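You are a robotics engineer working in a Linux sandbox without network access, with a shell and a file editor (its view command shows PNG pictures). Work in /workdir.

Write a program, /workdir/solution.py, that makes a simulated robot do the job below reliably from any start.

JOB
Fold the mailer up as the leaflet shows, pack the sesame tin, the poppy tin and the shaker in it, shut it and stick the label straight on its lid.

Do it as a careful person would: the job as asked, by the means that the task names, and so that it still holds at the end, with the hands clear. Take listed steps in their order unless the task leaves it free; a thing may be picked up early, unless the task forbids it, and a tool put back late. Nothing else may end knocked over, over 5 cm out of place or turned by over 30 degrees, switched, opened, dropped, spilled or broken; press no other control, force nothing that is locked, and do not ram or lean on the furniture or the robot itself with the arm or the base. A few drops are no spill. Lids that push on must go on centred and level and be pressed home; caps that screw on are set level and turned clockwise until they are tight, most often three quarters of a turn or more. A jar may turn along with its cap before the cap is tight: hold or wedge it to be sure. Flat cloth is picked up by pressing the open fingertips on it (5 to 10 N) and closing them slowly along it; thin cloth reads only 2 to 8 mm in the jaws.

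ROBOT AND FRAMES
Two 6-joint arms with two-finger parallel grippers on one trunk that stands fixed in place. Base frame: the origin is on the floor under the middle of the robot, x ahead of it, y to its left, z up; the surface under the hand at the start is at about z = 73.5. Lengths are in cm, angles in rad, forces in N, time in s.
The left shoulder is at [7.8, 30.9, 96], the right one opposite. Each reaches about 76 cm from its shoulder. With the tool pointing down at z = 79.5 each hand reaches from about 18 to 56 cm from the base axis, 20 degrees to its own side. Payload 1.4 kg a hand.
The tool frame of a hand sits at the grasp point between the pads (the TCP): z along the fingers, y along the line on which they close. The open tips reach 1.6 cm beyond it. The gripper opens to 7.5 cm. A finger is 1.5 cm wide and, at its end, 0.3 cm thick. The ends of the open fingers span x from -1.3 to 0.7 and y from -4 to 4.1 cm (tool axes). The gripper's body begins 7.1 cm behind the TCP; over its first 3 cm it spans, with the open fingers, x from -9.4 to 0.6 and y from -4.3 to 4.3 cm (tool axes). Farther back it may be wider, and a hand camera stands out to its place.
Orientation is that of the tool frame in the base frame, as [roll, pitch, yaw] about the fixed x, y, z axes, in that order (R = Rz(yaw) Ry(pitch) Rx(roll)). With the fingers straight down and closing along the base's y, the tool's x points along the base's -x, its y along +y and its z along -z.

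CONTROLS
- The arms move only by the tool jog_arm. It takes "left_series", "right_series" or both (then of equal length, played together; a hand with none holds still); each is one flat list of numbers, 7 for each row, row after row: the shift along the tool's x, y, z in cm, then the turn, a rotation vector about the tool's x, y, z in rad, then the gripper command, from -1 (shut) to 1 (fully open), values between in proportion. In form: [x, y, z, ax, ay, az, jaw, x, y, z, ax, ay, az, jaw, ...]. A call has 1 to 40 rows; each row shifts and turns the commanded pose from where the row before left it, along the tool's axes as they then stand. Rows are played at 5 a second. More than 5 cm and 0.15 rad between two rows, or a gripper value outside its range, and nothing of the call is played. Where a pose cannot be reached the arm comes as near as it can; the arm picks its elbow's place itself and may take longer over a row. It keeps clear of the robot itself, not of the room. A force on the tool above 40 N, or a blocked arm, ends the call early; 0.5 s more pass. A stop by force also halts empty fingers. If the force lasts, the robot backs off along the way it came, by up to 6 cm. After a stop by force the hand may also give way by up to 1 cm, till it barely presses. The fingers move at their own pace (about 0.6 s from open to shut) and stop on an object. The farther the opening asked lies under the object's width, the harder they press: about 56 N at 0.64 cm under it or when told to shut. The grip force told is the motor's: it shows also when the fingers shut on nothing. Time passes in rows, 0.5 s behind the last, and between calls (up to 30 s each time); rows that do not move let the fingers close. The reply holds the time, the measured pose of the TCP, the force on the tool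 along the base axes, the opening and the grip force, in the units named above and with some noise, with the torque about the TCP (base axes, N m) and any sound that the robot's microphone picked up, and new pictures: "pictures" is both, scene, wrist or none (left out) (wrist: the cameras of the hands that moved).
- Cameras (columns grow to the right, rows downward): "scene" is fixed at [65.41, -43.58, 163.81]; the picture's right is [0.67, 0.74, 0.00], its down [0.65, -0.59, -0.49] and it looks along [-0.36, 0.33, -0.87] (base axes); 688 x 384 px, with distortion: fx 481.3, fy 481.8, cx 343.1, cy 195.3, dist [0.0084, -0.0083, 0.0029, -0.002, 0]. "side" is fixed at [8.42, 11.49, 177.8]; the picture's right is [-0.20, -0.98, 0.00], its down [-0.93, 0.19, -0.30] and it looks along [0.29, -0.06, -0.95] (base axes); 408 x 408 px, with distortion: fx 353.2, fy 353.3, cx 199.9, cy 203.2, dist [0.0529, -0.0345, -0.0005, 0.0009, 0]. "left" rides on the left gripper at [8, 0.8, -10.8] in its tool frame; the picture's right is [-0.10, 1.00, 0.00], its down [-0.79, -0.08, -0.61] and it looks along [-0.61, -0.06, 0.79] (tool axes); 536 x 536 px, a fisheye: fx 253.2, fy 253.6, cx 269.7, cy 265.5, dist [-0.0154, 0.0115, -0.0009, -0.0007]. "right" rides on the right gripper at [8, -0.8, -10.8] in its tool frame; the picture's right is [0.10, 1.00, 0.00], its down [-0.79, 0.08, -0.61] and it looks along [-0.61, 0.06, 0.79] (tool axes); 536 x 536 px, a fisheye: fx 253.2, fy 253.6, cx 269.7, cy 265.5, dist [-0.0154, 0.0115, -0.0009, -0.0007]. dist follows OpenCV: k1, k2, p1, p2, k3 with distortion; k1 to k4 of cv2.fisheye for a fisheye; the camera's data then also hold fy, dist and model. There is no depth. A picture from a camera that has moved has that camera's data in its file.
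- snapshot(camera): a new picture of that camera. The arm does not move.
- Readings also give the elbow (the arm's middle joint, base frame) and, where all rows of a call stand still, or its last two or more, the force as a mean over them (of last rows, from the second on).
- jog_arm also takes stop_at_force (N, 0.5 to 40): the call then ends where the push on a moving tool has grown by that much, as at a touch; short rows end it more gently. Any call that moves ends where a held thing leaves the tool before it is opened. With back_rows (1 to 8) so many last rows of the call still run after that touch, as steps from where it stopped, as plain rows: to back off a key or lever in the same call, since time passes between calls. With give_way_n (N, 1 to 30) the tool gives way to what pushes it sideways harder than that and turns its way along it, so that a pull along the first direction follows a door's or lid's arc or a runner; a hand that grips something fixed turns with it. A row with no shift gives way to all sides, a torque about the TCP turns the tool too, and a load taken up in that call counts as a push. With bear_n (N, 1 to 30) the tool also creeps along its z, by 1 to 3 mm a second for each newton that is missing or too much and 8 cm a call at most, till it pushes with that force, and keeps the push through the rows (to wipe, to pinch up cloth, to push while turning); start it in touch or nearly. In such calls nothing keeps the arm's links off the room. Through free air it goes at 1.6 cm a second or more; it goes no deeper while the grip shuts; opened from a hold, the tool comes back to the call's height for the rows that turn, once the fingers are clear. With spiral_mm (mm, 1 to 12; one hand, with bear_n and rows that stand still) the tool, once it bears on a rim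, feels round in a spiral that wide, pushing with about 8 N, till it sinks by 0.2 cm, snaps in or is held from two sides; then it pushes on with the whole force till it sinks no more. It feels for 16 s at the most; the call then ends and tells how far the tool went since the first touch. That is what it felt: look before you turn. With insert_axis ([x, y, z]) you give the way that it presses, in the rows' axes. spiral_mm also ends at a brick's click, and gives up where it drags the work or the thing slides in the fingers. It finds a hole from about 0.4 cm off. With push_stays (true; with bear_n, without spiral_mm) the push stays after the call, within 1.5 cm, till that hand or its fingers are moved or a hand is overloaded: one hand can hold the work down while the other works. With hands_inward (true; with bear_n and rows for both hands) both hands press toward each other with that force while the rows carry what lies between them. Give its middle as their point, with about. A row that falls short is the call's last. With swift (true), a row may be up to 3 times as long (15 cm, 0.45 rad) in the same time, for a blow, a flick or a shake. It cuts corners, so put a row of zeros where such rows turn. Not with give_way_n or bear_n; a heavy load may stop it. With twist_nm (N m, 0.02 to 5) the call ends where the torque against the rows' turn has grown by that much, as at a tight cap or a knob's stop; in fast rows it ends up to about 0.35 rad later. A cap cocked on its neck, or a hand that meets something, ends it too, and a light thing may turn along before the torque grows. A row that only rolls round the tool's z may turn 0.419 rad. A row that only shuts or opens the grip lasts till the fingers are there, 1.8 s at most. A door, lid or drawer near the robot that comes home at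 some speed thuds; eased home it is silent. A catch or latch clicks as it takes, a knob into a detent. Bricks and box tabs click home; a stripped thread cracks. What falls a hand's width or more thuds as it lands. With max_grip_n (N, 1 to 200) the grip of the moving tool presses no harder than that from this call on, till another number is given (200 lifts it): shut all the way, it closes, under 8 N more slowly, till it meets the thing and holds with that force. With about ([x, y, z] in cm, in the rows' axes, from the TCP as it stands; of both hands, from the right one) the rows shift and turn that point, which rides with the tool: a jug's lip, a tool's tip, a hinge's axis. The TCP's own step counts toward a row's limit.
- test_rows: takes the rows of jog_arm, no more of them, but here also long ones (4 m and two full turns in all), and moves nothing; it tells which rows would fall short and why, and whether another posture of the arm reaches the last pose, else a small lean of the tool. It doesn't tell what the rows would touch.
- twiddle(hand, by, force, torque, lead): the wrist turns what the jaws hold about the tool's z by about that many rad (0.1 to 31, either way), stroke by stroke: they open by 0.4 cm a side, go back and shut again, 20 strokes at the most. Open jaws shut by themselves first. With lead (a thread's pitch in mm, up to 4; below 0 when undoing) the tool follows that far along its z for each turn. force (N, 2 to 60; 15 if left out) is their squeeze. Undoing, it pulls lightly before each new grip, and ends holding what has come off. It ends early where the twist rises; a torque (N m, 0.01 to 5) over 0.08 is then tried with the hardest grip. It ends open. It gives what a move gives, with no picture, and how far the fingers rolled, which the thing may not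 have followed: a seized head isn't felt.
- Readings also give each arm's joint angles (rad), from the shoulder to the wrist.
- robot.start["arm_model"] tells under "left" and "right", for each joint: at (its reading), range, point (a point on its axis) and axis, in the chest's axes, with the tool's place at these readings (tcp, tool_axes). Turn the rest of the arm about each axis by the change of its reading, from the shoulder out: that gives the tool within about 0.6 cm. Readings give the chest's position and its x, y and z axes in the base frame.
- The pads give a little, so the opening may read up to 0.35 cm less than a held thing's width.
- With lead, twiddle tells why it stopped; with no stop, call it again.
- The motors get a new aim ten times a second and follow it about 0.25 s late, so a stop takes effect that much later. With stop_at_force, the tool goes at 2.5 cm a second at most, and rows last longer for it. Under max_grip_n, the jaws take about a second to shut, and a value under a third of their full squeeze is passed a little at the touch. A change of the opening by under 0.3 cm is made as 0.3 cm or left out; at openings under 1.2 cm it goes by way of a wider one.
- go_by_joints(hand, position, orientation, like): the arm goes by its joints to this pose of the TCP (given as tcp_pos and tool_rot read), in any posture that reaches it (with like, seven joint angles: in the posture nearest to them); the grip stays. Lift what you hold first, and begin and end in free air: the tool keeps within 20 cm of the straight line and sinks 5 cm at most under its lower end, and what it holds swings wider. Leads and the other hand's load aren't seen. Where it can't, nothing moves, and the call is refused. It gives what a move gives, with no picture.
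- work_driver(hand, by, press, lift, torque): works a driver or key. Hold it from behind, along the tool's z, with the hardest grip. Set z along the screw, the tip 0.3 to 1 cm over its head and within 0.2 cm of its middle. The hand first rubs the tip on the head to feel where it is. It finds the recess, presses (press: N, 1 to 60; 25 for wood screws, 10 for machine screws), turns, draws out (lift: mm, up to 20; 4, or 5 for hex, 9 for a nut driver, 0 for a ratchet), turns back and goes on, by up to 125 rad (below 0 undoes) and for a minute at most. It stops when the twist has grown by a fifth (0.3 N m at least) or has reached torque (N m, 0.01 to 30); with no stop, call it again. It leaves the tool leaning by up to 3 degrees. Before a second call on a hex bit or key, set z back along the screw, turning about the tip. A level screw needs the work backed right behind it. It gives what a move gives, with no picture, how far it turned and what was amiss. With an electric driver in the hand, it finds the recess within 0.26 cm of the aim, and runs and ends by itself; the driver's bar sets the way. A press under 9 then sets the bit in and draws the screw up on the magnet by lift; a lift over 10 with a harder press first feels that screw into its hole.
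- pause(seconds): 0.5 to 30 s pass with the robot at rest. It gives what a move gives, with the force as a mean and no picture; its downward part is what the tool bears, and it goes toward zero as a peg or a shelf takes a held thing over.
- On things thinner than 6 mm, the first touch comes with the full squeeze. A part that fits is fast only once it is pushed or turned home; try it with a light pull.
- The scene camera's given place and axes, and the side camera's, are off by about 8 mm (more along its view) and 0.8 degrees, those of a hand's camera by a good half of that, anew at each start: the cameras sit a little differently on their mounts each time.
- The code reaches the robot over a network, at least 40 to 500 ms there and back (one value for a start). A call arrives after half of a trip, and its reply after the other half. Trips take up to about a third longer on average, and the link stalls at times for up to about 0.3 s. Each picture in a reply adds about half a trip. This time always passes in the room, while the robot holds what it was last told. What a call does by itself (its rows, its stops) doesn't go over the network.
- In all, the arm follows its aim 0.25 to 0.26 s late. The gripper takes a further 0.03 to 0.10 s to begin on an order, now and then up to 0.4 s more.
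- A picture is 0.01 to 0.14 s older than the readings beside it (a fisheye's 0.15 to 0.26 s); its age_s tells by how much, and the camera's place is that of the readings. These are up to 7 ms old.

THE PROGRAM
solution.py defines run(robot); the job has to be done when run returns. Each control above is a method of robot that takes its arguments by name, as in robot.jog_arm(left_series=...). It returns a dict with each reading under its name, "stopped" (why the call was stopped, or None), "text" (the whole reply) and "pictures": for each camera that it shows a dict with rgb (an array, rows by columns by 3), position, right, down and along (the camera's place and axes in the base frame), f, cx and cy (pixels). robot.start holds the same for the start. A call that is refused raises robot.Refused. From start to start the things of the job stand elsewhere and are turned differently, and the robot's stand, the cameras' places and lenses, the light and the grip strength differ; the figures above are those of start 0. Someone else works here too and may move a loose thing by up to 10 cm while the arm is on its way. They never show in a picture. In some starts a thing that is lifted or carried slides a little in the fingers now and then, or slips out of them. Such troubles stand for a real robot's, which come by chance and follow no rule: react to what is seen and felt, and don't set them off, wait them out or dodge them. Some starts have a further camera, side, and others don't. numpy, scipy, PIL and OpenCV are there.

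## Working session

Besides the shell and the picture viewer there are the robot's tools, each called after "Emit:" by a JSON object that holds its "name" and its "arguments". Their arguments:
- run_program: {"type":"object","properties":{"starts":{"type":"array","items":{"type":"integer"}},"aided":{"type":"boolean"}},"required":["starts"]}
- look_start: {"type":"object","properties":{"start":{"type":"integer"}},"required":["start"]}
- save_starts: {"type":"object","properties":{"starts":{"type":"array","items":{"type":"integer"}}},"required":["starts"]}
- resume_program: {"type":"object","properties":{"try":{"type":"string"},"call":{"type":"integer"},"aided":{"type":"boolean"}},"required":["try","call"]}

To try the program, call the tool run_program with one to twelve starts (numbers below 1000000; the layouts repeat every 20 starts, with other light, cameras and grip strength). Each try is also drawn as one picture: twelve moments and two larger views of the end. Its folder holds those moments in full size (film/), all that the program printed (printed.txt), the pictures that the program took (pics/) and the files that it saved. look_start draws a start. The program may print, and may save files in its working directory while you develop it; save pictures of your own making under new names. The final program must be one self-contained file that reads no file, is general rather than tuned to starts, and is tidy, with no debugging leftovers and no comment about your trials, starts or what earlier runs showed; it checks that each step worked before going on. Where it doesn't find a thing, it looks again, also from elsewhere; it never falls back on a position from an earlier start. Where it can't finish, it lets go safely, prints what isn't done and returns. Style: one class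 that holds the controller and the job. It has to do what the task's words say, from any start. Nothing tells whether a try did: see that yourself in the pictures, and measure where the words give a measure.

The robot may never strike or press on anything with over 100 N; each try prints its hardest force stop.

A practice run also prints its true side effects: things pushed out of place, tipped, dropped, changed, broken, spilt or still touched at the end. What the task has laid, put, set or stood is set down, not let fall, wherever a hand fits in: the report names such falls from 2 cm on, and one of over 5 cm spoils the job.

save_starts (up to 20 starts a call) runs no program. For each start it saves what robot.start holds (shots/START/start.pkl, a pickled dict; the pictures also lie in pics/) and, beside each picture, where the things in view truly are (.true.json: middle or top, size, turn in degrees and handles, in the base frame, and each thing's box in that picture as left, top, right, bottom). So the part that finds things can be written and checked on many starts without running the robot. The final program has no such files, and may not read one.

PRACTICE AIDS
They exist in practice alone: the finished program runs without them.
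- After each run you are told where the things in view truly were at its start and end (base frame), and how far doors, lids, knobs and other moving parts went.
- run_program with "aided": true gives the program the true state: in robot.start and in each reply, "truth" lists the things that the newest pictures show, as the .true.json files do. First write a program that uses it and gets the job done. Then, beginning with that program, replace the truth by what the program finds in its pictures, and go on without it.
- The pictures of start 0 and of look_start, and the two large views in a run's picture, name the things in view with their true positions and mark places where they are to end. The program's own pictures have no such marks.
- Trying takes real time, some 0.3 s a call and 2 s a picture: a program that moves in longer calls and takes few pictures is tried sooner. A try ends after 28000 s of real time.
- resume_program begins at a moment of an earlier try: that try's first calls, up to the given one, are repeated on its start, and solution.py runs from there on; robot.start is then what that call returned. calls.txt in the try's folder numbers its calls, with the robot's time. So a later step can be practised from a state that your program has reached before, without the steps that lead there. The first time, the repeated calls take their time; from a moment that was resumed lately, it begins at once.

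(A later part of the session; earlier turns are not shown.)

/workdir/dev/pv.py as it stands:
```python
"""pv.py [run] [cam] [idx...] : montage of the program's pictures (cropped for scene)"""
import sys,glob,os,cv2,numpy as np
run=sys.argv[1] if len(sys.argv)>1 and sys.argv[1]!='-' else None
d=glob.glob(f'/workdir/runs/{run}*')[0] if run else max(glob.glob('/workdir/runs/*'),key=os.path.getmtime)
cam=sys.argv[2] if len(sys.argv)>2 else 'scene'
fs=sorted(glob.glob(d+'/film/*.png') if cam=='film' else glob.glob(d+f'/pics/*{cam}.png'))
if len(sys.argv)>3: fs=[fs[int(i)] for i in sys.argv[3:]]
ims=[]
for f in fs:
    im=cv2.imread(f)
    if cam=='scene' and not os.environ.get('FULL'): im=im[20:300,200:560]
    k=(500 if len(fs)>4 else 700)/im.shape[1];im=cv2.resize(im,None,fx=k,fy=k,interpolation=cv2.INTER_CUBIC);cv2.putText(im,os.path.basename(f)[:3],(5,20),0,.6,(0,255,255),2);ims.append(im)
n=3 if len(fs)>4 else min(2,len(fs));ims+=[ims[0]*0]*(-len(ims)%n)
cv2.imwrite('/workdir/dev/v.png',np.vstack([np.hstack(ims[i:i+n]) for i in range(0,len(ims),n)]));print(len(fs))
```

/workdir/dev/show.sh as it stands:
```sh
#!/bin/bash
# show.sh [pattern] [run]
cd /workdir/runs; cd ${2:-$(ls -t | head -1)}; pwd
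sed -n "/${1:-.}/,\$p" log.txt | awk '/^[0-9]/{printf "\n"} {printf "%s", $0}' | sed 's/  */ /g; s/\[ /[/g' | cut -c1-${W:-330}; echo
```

Emit:
{"name": "resume_program", "arguments": {"try": "029_start16", "call": 36, "aided": true}}

```text
start 16: the program ran to its end; ended at 246 s after 30 calls; force stops 0; side effects: gift box left front ear is still touched; gift box right back ear is still touched; gift box left roll is still touched; gift box left inner is still touched; gift box right front ear is still touched; picture: runs/033_start16/film.png
truly, at the start (base frame, cm): mailer middle [28.3, -1.7, 73.6], turned -89.0 degrees; sesame tin middle [66.3, 25.2, 74.7], turned -146.0 degrees; mailer inside top [28.7, -1.7, 73.8], turned -89.0 degrees; poppy tin middle [54.9, 18.0, 74.7], turned -46.0 degrees; shaker middle [45.6, 27.9, 75.2], turned 151.0 degrees; label middle [48.3, -29.9, 81.0], turned -102.0 degrees; mailer left inner wall middle [27.8, 18.5, 73.6], turned to 0.0 degrees (shut 90.0, open 0.0); mailer left wall top middle [27.9, 15.3, 73.6], turned to 0.0 degrees (shut 90.0, open 0.0); mailer left back ear middle [36.4, 11.5, 73.6], turned to 0.0 degrees (shut 90.0, open 0.0); mailer left outer wall middle [28.0, 12.1, 73.6], turned to 0.0 degrees (shut 90.0, open 0.0); mailer left lid wing middle [45.0, 10.5, 73.6], turned to 0.0 degrees (shut 90.0, open 0.0); mailer right outer wall middle [28.6, -15.4, 73.6], turned to 0.0 degrees (shut 90.0, open 0.0); mailer right front ear middle [20.2, -14.9, 73.6], turned to -0.0 degrees (shut 90.0, open 0.0); mailer front wall middle [19.8, -1.9, 73.6], turned to -0.0 degrees (shut 90.0, open 0.0); mailer right wall top middle [28.7, -18.7, 73.6], turned to 0.0 degrees (shut 90.0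, open 0.0); mailer left front ear middle [19.6, 11.1, 73.6], turned to -0.0 degrees (shut 90.0, open 0.0)
truly, at the end (base frame, cm): mailer middle [36.6, 2.2, 73.6], turned -90.0 degrees; sesame tin middle [66.3, 25.2, 74.7], turned -146.0 degrees; mailer inside top [37.0, 2.2, 73.8], turned -90.0 degrees; poppy tin middle [54.1, 37.3, 74.7], turned -22.0 degrees; shaker middle [47.3, 41.2, 75.2], turned 170.0 degrees; label middle [48.3, -29.9, 81.0], turned -102.0 degrees; mailer right back ear middle [39.9, -8.2, 76.6], turned to 92.2 degrees (shut 90.0, open 0.0); mailer left outer wall middle [36.6, 15.1, 75.7], turned to 45.5 degrees (shut 90.0, open 0.0); mailer left front ear middle [33.4, 12.5, 76.5], turned to 96.3 degrees (shut 90.0, open 0.0); mailer left inner wall middle [36.6, 14.8, 79.0], turned to 115.9 degrees (shut 90.0, open 0.0); mailer left wall top middle [36.7, 17.4, 78.1], turned to 5.6 degrees (shut 90.0, open 0.0); mailer right outer wall middle [36.5, -11.5, 73.7], turned to 0.4 degrees (shut 90.0, open 0.0); mailer right front ear middle [33.3, -7.8, 76.5], turned to 100.9 degrees (shut 90.0, open 0.0); mailer left back ear middle [40.0, 12.8, 76.6], turned to 89.0 degrees (shut 90.0, open 0.0); mailer right inner wall middle [36.5, -14.7, 77.2], turned to 11.2 degrees (shut 90.0, open 0.0); mailer right wall top middle [36.5, -14.5, 74.0], turned to 75.9 degrees (shut 90.0, open 0.0)
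truly, parts that move: mailer left inner wall turns from 90 (shut) to 0 (open) degrees: 0 at the start, -9.9 to 115.9 on the way, 115.9 at the end; mailer left wall top turns from 90 (shut) to 0 (open) degrees: 0 at the start, 0 to 8.5 on the way, 5.6 at the end; mailer left back ear turns from 90 (shut) to 0 (open) degrees: 0 at the start, 0 to 91.7 on the way, 89 at the end; mailer left outer wall turns from 90 (shut) to 0 (open) degrees: 0 at the start, -1.4 to 90.9 on the way, 45.5 at the end; mailer left lid wing turns from 90 (shut) to 0 (open) degrees: 0 at the start, 0 to 0.4 on the way, 0.4 at the end; mailer right outer wall turns from 90 (shut) to 0 (open) degrees: 0 at the start, 0 to 1.1 on the way, 0.4 at the end; mailer right front ear turns from 90 (shut) to 0 (open) degrees: -0 at the start, -32 to 172 on the way, 100.9 at the end; mailer front wall turns from 90 (shut) to 0 (open) degrees: -0 at the start, -0 to 150 on the way, 87.8 at the end
```

```bash
cd /workdir/dev; ./show.sh; python3 pv.py - scene
```

```text
/workdir/runs/033_start16

37 pinch t 134 l [8.3 10.4 2.5] e [-0.1 -0.1 0. ] F [-4 1 0] w 0.2 r [5.7 -22.1 13.8] e [-0.3 -0.1 -0.2] F [2 1 -1] w 3.0 LBE=90 M=[33.1,3.1,73.7]-1/0
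38 earbeta t 142 l [3.6 10. 3.6] e [-0.3 -0.5 0.3] F [1 1 9] w 0.2 BW=80 LBE=87 M=[32.9,3.2,73.7]0/0
39 free t 146 l [8.4 10.5 2.5] e [-0. -0. 0.1] F [-2 0 3] w 0.2 BW=38 LBE=90 M=[34.4,3.2,77.2]-1/38
40 pushed t 153 r [-0.5 2.1 13.9] e [-0.8 -0.4 -0.2] F [-4 -3 -2] w 6.0 BW=68 FW=1 LOW=1 M=[36.8,3.1,78.9]-1/68
41 grab t 154 r [1.7 2.4 13.8] e [1. -0.1 -0.2] F [4 2 0] w 0.2 BW=70 FW=16 M=[36.8,3.1,79.1]-1/71
42 over t 162 l [8.9 23.9 13.9] e [-0.1 -0.1 -0.1] F [2 0 0] w 3.0 r [9.8 2.3 14. ] e [1.8 -0.2 -0.8] F [-4 1 8] w 0.2 BW=92 FW=8 LBE=89 LOW=-1 M=[42.0,3.2,79.3]-2/92
43 down t 165 r [-5.7 2.6 3.8] e [0. 0.1 0. ] F [1 2 6] w 0.2 BW=44 FW=83 LOW=0 M=[33.2,3.4,74.0]0/3 ROW=1
44 roll t 169 r [-3.8 2.3 2. ] e [-0.9 -0.2 -0.5] F [-10 -4 11] w 0.2 BW=36 FW=139 LFE=-4 M=[34.9,4.1,73.6]2/0 RFE=-4 ROW=0
45 take t 173 l [-2.7 9.3 3. ] e [0. 0.3 -0.4] F [-5 -1 10] w 0.0 r [-3.3 2.4 2.1] e [-0.3 -0.1 -0.4] F [14 7 -2] w 0.2 BW=34 FW=140 LFE=-7 M=[35.1,4.1,73.6]2/0 RFE=-7
46 out t 174 l [-2.6 9.3 2.7] e [-0.2 0.3 -0.3] F [-5 0 15] w 0.0 r [-0.8 2.5 5.4] e [-0.2 0. -0.3] F [-8 -5 -1] w 2.5 BW=35 FW=143 L=-1 LFE=-13 RFE=-13
47 press t 179 l [-2.3 9.3 2.2] e [-0.3 0.3 -0.2] F [-5 0 20] w 0.0 r [-3.5 -8.2 11.6] e [-0.5 -0.2 -0.4] F [2 1 0] w 2.5 FW=150 LFE=-32 M=[35.1,4.2,73.6]2/0 RFE=-32
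48 free t 182 l [-9.3 15. 8.7] e [-0.3 -0. -0.3] F [3 -2 0] w 0.0 FW=88 LFE=-13 M=[35.5,4.2,73.7]1/0 RFE=-13
49 hold t 186 r [-6.4 -5.4 2.7] e [-0.7 -0.4 -0.3] F [-4 -1 8] w 0.2 BW=38 FW=91 M=[37.5,4.0,73.6]0/0
50 sweep t 193 l [-4.9 8.2 3.1] e [-0.8 1.1 -0.1] F [6 4 4] w 0.0 LFE=172 M=[37.0,4.2,73.6]3/0
51 free t 198 l [-2.6 12.5 10.1] e [-0.2 0.1 -0.1] F [0 -1 -1] w 0.0 r [-4.1 -18.1 11.8] e [-0.1 -0.1 -0.2] F [3 2 -2] w 3.0 FW=88 LFE=96 M=[37.4,4.2,73.6]1/0
52 hold t 202 l [-6. 5.3 2.8] e [-0.4 0.3 -0.2] F [-6 3 5] w 0.2 FW=91 M=[36.8,4.1,73.6]1/0
53 sweep t 209 r [-4.6 -8. 3.2] e [-0.5 -0.9 0. ] F [7 -1 2] w 0.0 M=[36.3,3.9,73.7]-2/0 RFE=172
54 free t 214 l [-4.2 17.9 12. ] e [-0.2 -0.1 -0. ] F [-2 0 0] w 3.0 r [-2.3 -12.5 10. ] e [0.1 -0.1 -0.2] F [0 1 -1] w 0.0 FW=88 M=[36.4,3.9,73.7]0/0 RFE=96
55 pin t 218 r [-0.5 -1.3 0.6] e [-0.5 -0.3 0.3] F [-3 -4 20] w 0.0 BW=40 M=[36.4,3.9,73.6]0/0
56 raise t 225 l [-0.6 10.7 9. ] e [-0.1 -0.2 0.2] F [-8 9 2] w 0.2 LBE=92 LFE=103 LIW=-10 LOW=91
57 free t 228 l [-3.3 13.1 10.9] e [-0.3 0.1 -0.1] F [1 0 -2] w 7.5 LBE=89 LFE=96 LIW=31 LOW=43
58 t 230 r [-0.2 -1.2 9.5] e [-0.2 -0.2 0.2] F [0 1 -3] w 0.0 M=[36.4,3.9,73.7]0/0
59 earpinch t 234 r [5.7 -10.5 3.4] e [-0.1 0. 0. ] F [-1 0 0] w 0.2 M=[36.4,3.8,73.7]0/0 RBE=90
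60 holdback t 236 r [3.2 -10.2 2.4] e [-0.2 0.3 -0. ] F [3 2 13] w 0.2 M=[36.5,3.8,73.7]-1/0 RBE=88
61 upright t 239 l [-0.8 11.2 3.4] e [-0.3 0.2 0.2] F [-6 10 6] w 7.5 LIW=34 LOW=83 LWT=2 M=[36.7,3.5,73.7]-2/0
62 half t 241 l [-1.4 11.5 2.6] e [-0.9 0.5 0. ] F [-3 7 8] w 5.6 LIW=96 LOW=51 LWT=8 M=[36.6,2.2,73.6]0/0 RBE=92 RFE=101
63 more t 242 l [-1.4 11.4 2.2] e [-0.9 0.4 -0.2] F [-7 6 7] w 5.6 LIW=108 LOW=48
64 squeeze t 244 l [-1.4 11. 2.2] e [-0.9 -0. -0.2] F [-3 3 3] w 5.6 LIW=111 LOW=49 LWT=7
65 press t 245 l [-1.4 11.1 1.9] e [-0.9 0.1 -0.5] F [0 4 9] w 5.6 LIW=116 LOW=46 LWT=6
66 open t 246 l [-1.3 11.3 1.9] e [-0.8 0.3 -0.5] F [0 -1 0] w 5.6 

13
```

View /workdir/dev/v.png

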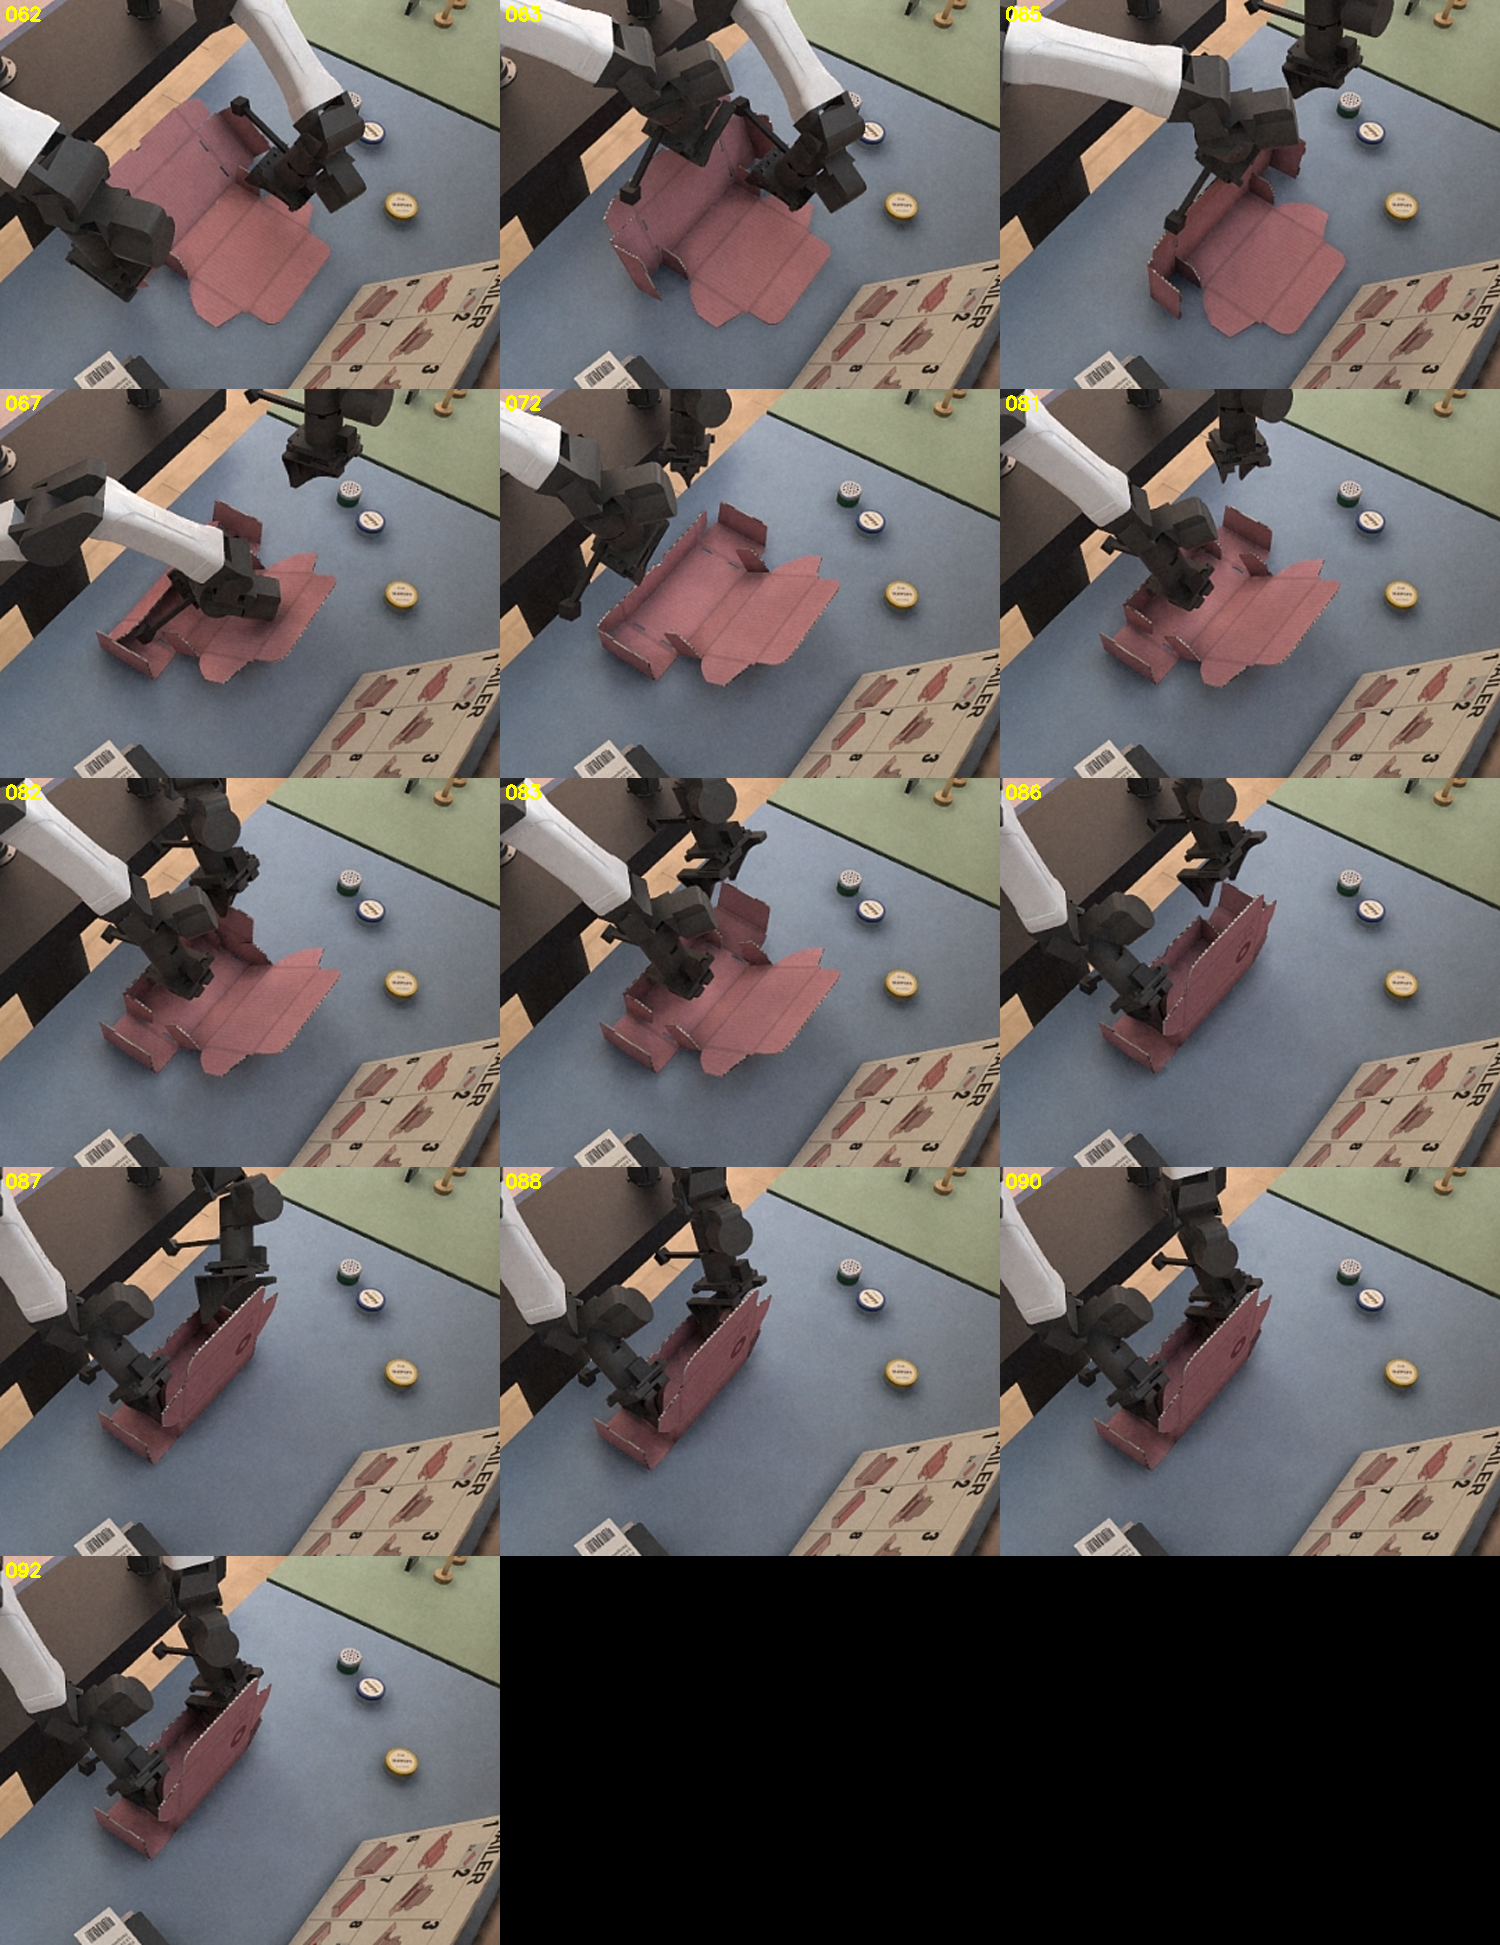

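```bash
cd /workdir/dev; ls; cat lib1.py; cat mk.sh show.sh
```

```text
ba.py
cam.py
dry.py
e1.py
e10.py
e11.py
e2.py
e3.py
e4.py
e5.py
e6.py
e7.py
e8.py
e9.py
f1.py
f2.py
fitflat.py
flat.pkl
flat2.pkl
fr.py
fr2.py
gshape.py
kc.py
kin.py
kp.py
lay.py
lay2.py
lib0.py
lib1.py
mk.sh
mont.py
pf.py
prim.py
pv.py
show.sh
t1.py
top.py
truth.py
v.png
v2.png
v_left.png
v_right.png
v_scene.png
v_side.png
import numpy as np, pickle, cv2
from scipy.spatial.transform import Rotation as Rot
np.set_printoptions(precision=1,suppress=True,linewidth=220)
HANDS=('left','right'); SIGN={'left':1,'right':-1}
def rot(v): return cv2.Rodrigues(np.asarray(v,float))[0]
def rvec(R): return Rot.from_matrix(R).as_rotvec()
def pose(p=(0,0,0),R=np.eye(3)):
    T=np.eye(4);T[:3,:3]=R;T[:3,3]=p;return T
def inv(T): return pose(-T[:3,:3].T@T[:3,3],T[:3,:3].T)
def apply(T,P): return np.asarray(P,float)@T[:3,:3].T+T[:3,3]
def Rx(d): return rot([np.radians(d),0,0])
def Ry(d): return rot([0,np.radians(d),0])
def Rz(d): return rot([0,0,np.radians(d)])
DOWN=np.diag([-1.,1,-1]); T0=np.array([[0,0,1.],[0,1,0],[-1,0,0]])
LIM=np.array([[-2.583,3.019],[-1.535,2.059],[0.035,3.054],[-1.535,1.535],[0.035,3.106],[-2.059,2.059]])
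def fk(h,q):
    s=SIGN[h];R1=rot([0,0,-s*q[0]]);R2=R1@rot([0,q[1],0]);R3=R2@rot([0,q[2]-np.pi/2,0]);R4=R3@rot([0,q[3],0])
    R=R4@rot([0,0,s*(q[4]-np.pi/2)])@rot([-s*q[5],0,0])@T0
    return pose(np.array([6,30*s,96])+R1@[2,0,0]+R2@[0,0,26.4]+R3@[24.5,0,6]+R4@[7.4,0,0]+R@[4.4,0,16.63],R)
def ik(h,T):
    s=SIGN[h];W=T[:3,3]-T[:3,:3]@[4.4,0,16.63]-[6,30*s,96];a=np.arctan2(W[1],W[0])
    M=rot([0,0,-a])@T[:3,:3]@T0.T
    b=np.arctan2(-M[2,0],M[0,0]);c=np.arcsin(np.clip(M[1,0],-1,1));d=np.arctan2(-M[1,2],M[1,1])
    x=np.hypot(W[0],W[1])-2-7.4*np.cos(b);z=W[2]+7.4*np.sin(b);L=np.hypot(24.5,6);r=np.hypot(x,z)
    ce=(r*r-26.4**2-L*L)/(2*26.4*L);e=np.arccos(np.clip(ce,-1,1))
    q1=np.arctan2(x,z)-np.arctan2(L*np.sin(e),26.4+L*np.cos(e));q2=e+np.arctan2(6,24.5)
    q=np.array([-s*a,q1,q2,b-q1-q2+np.pi/2,s*c+np.pi/2,-s*d])
    return q,min(np.min(q-LIM[:,0]),np.min(LIM[:,1]-q),(26.4+L-r)/10)
def grav(h,q):
    s=SIGN[h];R2=rot([0,q[1],0]);R3=R2@rot([0,q[2]-np.pi/2,0]);R4=R3@rot([0,q[3],0]);R5=R4@rot([0,0,s*(q[4]-np.pi/2)]);R=R5@rot([-s*q[5],0,0])@T0
    P1=np.zeros(3);P2=R2@[0,0,26.4];P3=P2+R3@[24.5,0,6];W=P3+R4@[7.4,0,0]
    P=[P1,P1,P2,P3,W,W];y=np.array([0,1.,0]);A=[0*y,y,y,y,s*R4[:,2],-s*R5[:,0]]
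    ms=[(1,P2/2,1.24),(2,(P2+P3)/2,0.85),(3,W+R4@[0,0,3.95],0.46),(4,W+R5@[3.5,0,0],0.35),(5,W+R@[0,0,7.6],0.6)]
    return np.array([sum(np.cross(c-P[j],[0,0,-9.81*m])@A[j]/100 for i,c,m in ms if i>=j) for j in range(6)])
def mix(A,B,t,c=np.zeros(3)):
    R=A[:3,:3]@rot(t*rvec(A[:3,:3].T@B[:3,:3]));return pose((1-t)*apply(A,c)+t*apply(B,c)-R@c,R)
TIP=np.array([0,0,1.6]);KP=np.array([80,80,80,10,10,10.])
L,RT='left','right';OTHER={L:RT,RT:L};X,Y,Z=np.eye(3)
BAND=np.array([4,11,10,8,5,4])*1e-3;SAG=np.array([1,-3,9,-6,0,2])*1e-3
FLEX=np.array([.1,0,.03,.1,.12,.1])
def sin(a): return np.sin(np.radians(a))
def cos(a): return np.cos(np.radians(a))
def ori(head=0,pitch=0,lean=0): return Rz(head)@Rx(lean)@Ry(-pitch)@DOWN
class Stop(Exception): pass
class Dev:
    def __init__(s,robot,cal=None,frame=None):
        s.robot=robot;s.r=robot.start;s.cal=cal or {h:np.zeros(17) for h in HANDS};s.B=frame if frame is not None else np.eye(4)
        s.cmd={h:s.read(h) for h in HANDS};s.m=1;s.steps=[]
        s.now={h:dict(T=s.true(h),w=(s.r[h+'_width'] if s.r[h+'_grasp_force']<5 else 0),F=np.zeros(3),c=TIP,v=3) for h in HANDS};s.last=dict(s.now)
        s.q={h:ik(h,s.true(h))[0] for h in HANDS};s.drag={h:np.zeros(6) for h in HANDS}
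        s.n=0;s.f=open('log.txt','w');s.keep=[];s.ang={};s.mem={}
    def restore(s,path,n):
        s.__dict__.update(pickle.load(open(path,'rb'))[n]);s.steps=[];s.last=dict(s.now)
    def log(s,*a): print(*a,file=s.f,flush=True)
    def read(s,h): return pose(s.r[h+'_tcp_pos'],Rot.from_euler('xyz',s.r[h+'_tool_rot']).as_matrix())
    def dq(s,h,q): x=s.cal[h];return np.radians(x[:6]+np.r_[0,x[12:17]]*grav(h,q))
    def true(s,h): q,_=ik(h,s.read(h));e=ik(h,s.cmd[h])[0]-q-SAG;return fk(h,q+s.dq(h,q)-FLEX*(e-np.clip(e,-BAND,BAND)))
    def hand(s,h): return h if s.m>0 else OTHER[h]
    def loc(s,h,c=None): h=s.hand(h);return apply(inv(s.B)@s.true(h),s.now[h]['c'] if c is None else c)*[1,s.m,1]
    def tr(s,n): return [t for t in s.r['truth'] if t['name']==n][0]
    def reframe(s): t=s.tr('mailer');s.B=pose([*t['centre'][:2],73.5],Rz(t['yaw']+90))
    def to(s,h,p=None,R=None,w=None,F=(0,0,0),c=None,v=3,also=False):
        h=s.hand(h);M=np.diag([1.,s.m,1]);A=s.last[h];B=s.B[:3,:3]
        c=A['c'] if c is None else M@np.array(c,float);R=A['T'][:3,:3] if R is None else B@M@R@M
        p=apply(A['T'],c) if p is None else apply(s.B,M@np.array(p,float))
        s.last[h]=dict(T=pose(p-R@c,R),w=A['w'] if w is None else w,F=B@M@np.array(F,float),c=c,v=v)
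        if not also: s.steps.append({})
        s.steps[-1][h]=s.last[h]
    def hold(s,n=1): s.steps+=[{}]*n
    def rows(s):
        hands=sorted({h for st in s.steps for h in st}) or [L];cur=dict(s.now);out=[]
        for st in s.steps:
            n=1
            for h,b in st.items():
                a=cur[h];n=max(n,np.linalg.norm(apply(b['T'],b['c'])-apply(a['T'],b['c']))/b['v'],np.linalg.norm(rvec(a['T'][:3,:3].T@b['T'][:3,:3]))/0.12,np.linalg.norm(b["F"]-a["F"])/(7 if b["v"]<8 else 30),abs(b['w']-a['w'])/2.5)
            n=int(np.ceil(n-1e-6))
            for i in range(1,n+1):
                t=i/n;out.append({h:dict(st[h],T=mix(cur[h]['T'],st[h]['T'],t,st[h]['c']),w=cur[h]['w']*(1-t)+st[h]['w']*t,F=cur[h]['F']*(1-t)+st[h]['F']*t) if h in st else cur[h] for h in hands})
            cur.update(st)
        s.steps=[];return out
    def command(s,h,a):
        q,m=ik(h,a['T']);s.worst=min(s.worst,(m,h,tuple(q.round(2))));p=apply(a['T'],a['c'])
        J=np.array([(apply(fk(h,q+e*1e-4),a['c'])-p)*100 for e in np.eye(6)]) if m>0 else np.zeros((6,3))
        s.drag[h]=np.clip(s.drag[h]+(q-s.q[h])*1.5,-BAND,BAND);s.q[h]=q
        return fk(h,q-s.dq(h,q)+J@a['F']/KP*(1+FLEX)+SAG+.7*s.drag[h])
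    def play(s,tag='',pics='none',**kw):
        P=s.rows()
        for k in range(0,len(P),40):
            a={h+'_series':[] for h in P[0]};s.worst=(9,);big=0
            for row in P[k:k+40]:
                for h,b in row.items():
                    C=s.command(h,b);d=inv(s.cmd[h])@C;s.cmd[h]=C;s.now[h]=b;t=rvec(d[:3,:3]);big=max(big,np.linalg.norm(t)/.149,np.linalg.norm(d[:3,3])/4.99)
                    a[h+'_series']+=[round(float(x),5) for x in(*d[:3,3],*t,min(1,b['w']/3.75-1))]
            s.r=s.robot.jog_arm(**a,pictures=pics if k+40>=len(P) else 'none',**kw,**({'swift':True} if big>1 else {}));s.n+=1
            extra=[l for l in s.r['text'].split('\n') if not l.startswith(('left_','right_','chest','time','stops so')) and 'allow' not in l]
            s.log(s.n,tag,'t',round(s.r['time']),*[e.replace('out of reach, approached as far as the arm can','SHORT')[:90] for e in extra],*(['LIMIT',*s.worst[1:2],np.array(s.worst[2])] if s.worst[0]<.03 else []))
            for h in P[0]:
                b=s.now[h];p=apply(inv(s.B)@s.true(h),b['c']);s.log('   ',h[0],p,'e',p-apply(inv(s.B)@b['T'],b['c']),'F',np.round(s.r[h+'_wrist_force']).astype(int),'w',round(s.r[h+'_width'],1))
            for h in HANDS:
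                if s.r['stopped'] or h+' hand out of reach' in s.r['text']: s.cmd[h]=s.read(h);s.now[h]=dict(s.now[h],T=s.true(h),F=np.zeros(3))
            s.state(tag)
            if s.r['stopped'] or 'out of reach' in s.r['text']:
                s.bad=getattr(s,'bad',0)+1
                if s.bad>2: raise Stop
                break
        s.last=dict(s.now);return s.r
    def snap(s,c,tag=''):
        r=s.robot.snapshot(camera=s.hand(c) if c in HANDS else c);s.n+=1;s.r={**s.r,**r};s.log(s.n,'snap',c,tag);s.state(tag)
    def state(s,tag=''):
        short=lambda n:''.join(w[0] for w in n.split()[1:]).upper();A={}
        for t in s.r.get('truth') or []:
            if t['name']=='mailer': A['M']=f"{t['centre']}{t['yaw']+90:.0f}/{t['tilt']:.0f}".replace(' ','')
            if 'now' in t: A[short(t['name'])]=int(round(t['now']))
        s.log('      ',*[f'{k}={v}' for k,v in sorted(A.items()) if s.ang.get(k,0)!=v]);s.ang.update(A)
        s.keep.append((s.n,tag,s.r,dict(s.cmd)));s.mem[s.n]=pickle.loads(pickle.dumps({k:s.__dict__[k] for k in('cal','B','cmd','now','q','drag','n','ang')}))
    def save(s): pickle.dump(s.keep,open('keep.pkl','wb'));pickle.dump(s.mem,open('mem.pkl','wb'))
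CAL16={'right':np.array([0.1,-0.28,-0.46,-0.67,0.39,0.14,0.16,0.6,-0.48,-0.1,-0.31,-0.16,0.02,0.11,0.64,0.5,0.51]),'left':np.array([-0.43,0.02,-0.83,0.43,1.91,7.91,0.03,0.33,-0.1,-0.3,-0.12,-0.11,0.01,0.22,0.23,0.97,0.31])}
def run(robot):
    d=Dev(robot,CAL16,pose([28.3,-1.7,73.5],Rz(1.35)))
    if RESUME:
        import base64;d.__dict__.update(pickle.loads(base64.b64decode(RESUME)));d.last=dict(d.now)
    try: job(d)
    except Stop: pass
    finally: d.save()
RESUME=None
#!/bin/bash
# mk.sh exp.py [run call] : build solution.py (optionally with saved controller state) and dry-run it
cd /workdir/dev; cat lib1.py prim.py $1 > ../solution.py
[ -n "$2" ] && python3 -c "
import pickle,base64,glob
print('RESUME=',base64.b64encode(pickle.dumps(pickle.load(open(glob.glob('../runs/$2*/mem.pkl')[0],'rb'))[$3])))" >> ../solution.py
python3 dry.py
#!/bin/bash
# show.sh [pattern] [run]
cd /workdir/runs; cd ${2:-$(ls -t | head -1)}; pwd
sed -n "/${1:-.}/,\$p" log.txt | awk '/^[0-9]/{printf "\n"} {printf "%s", $0}' | sed 's/  */ /g; s/\[ /[/g' | cut -c1-${W:-330}; echo
```

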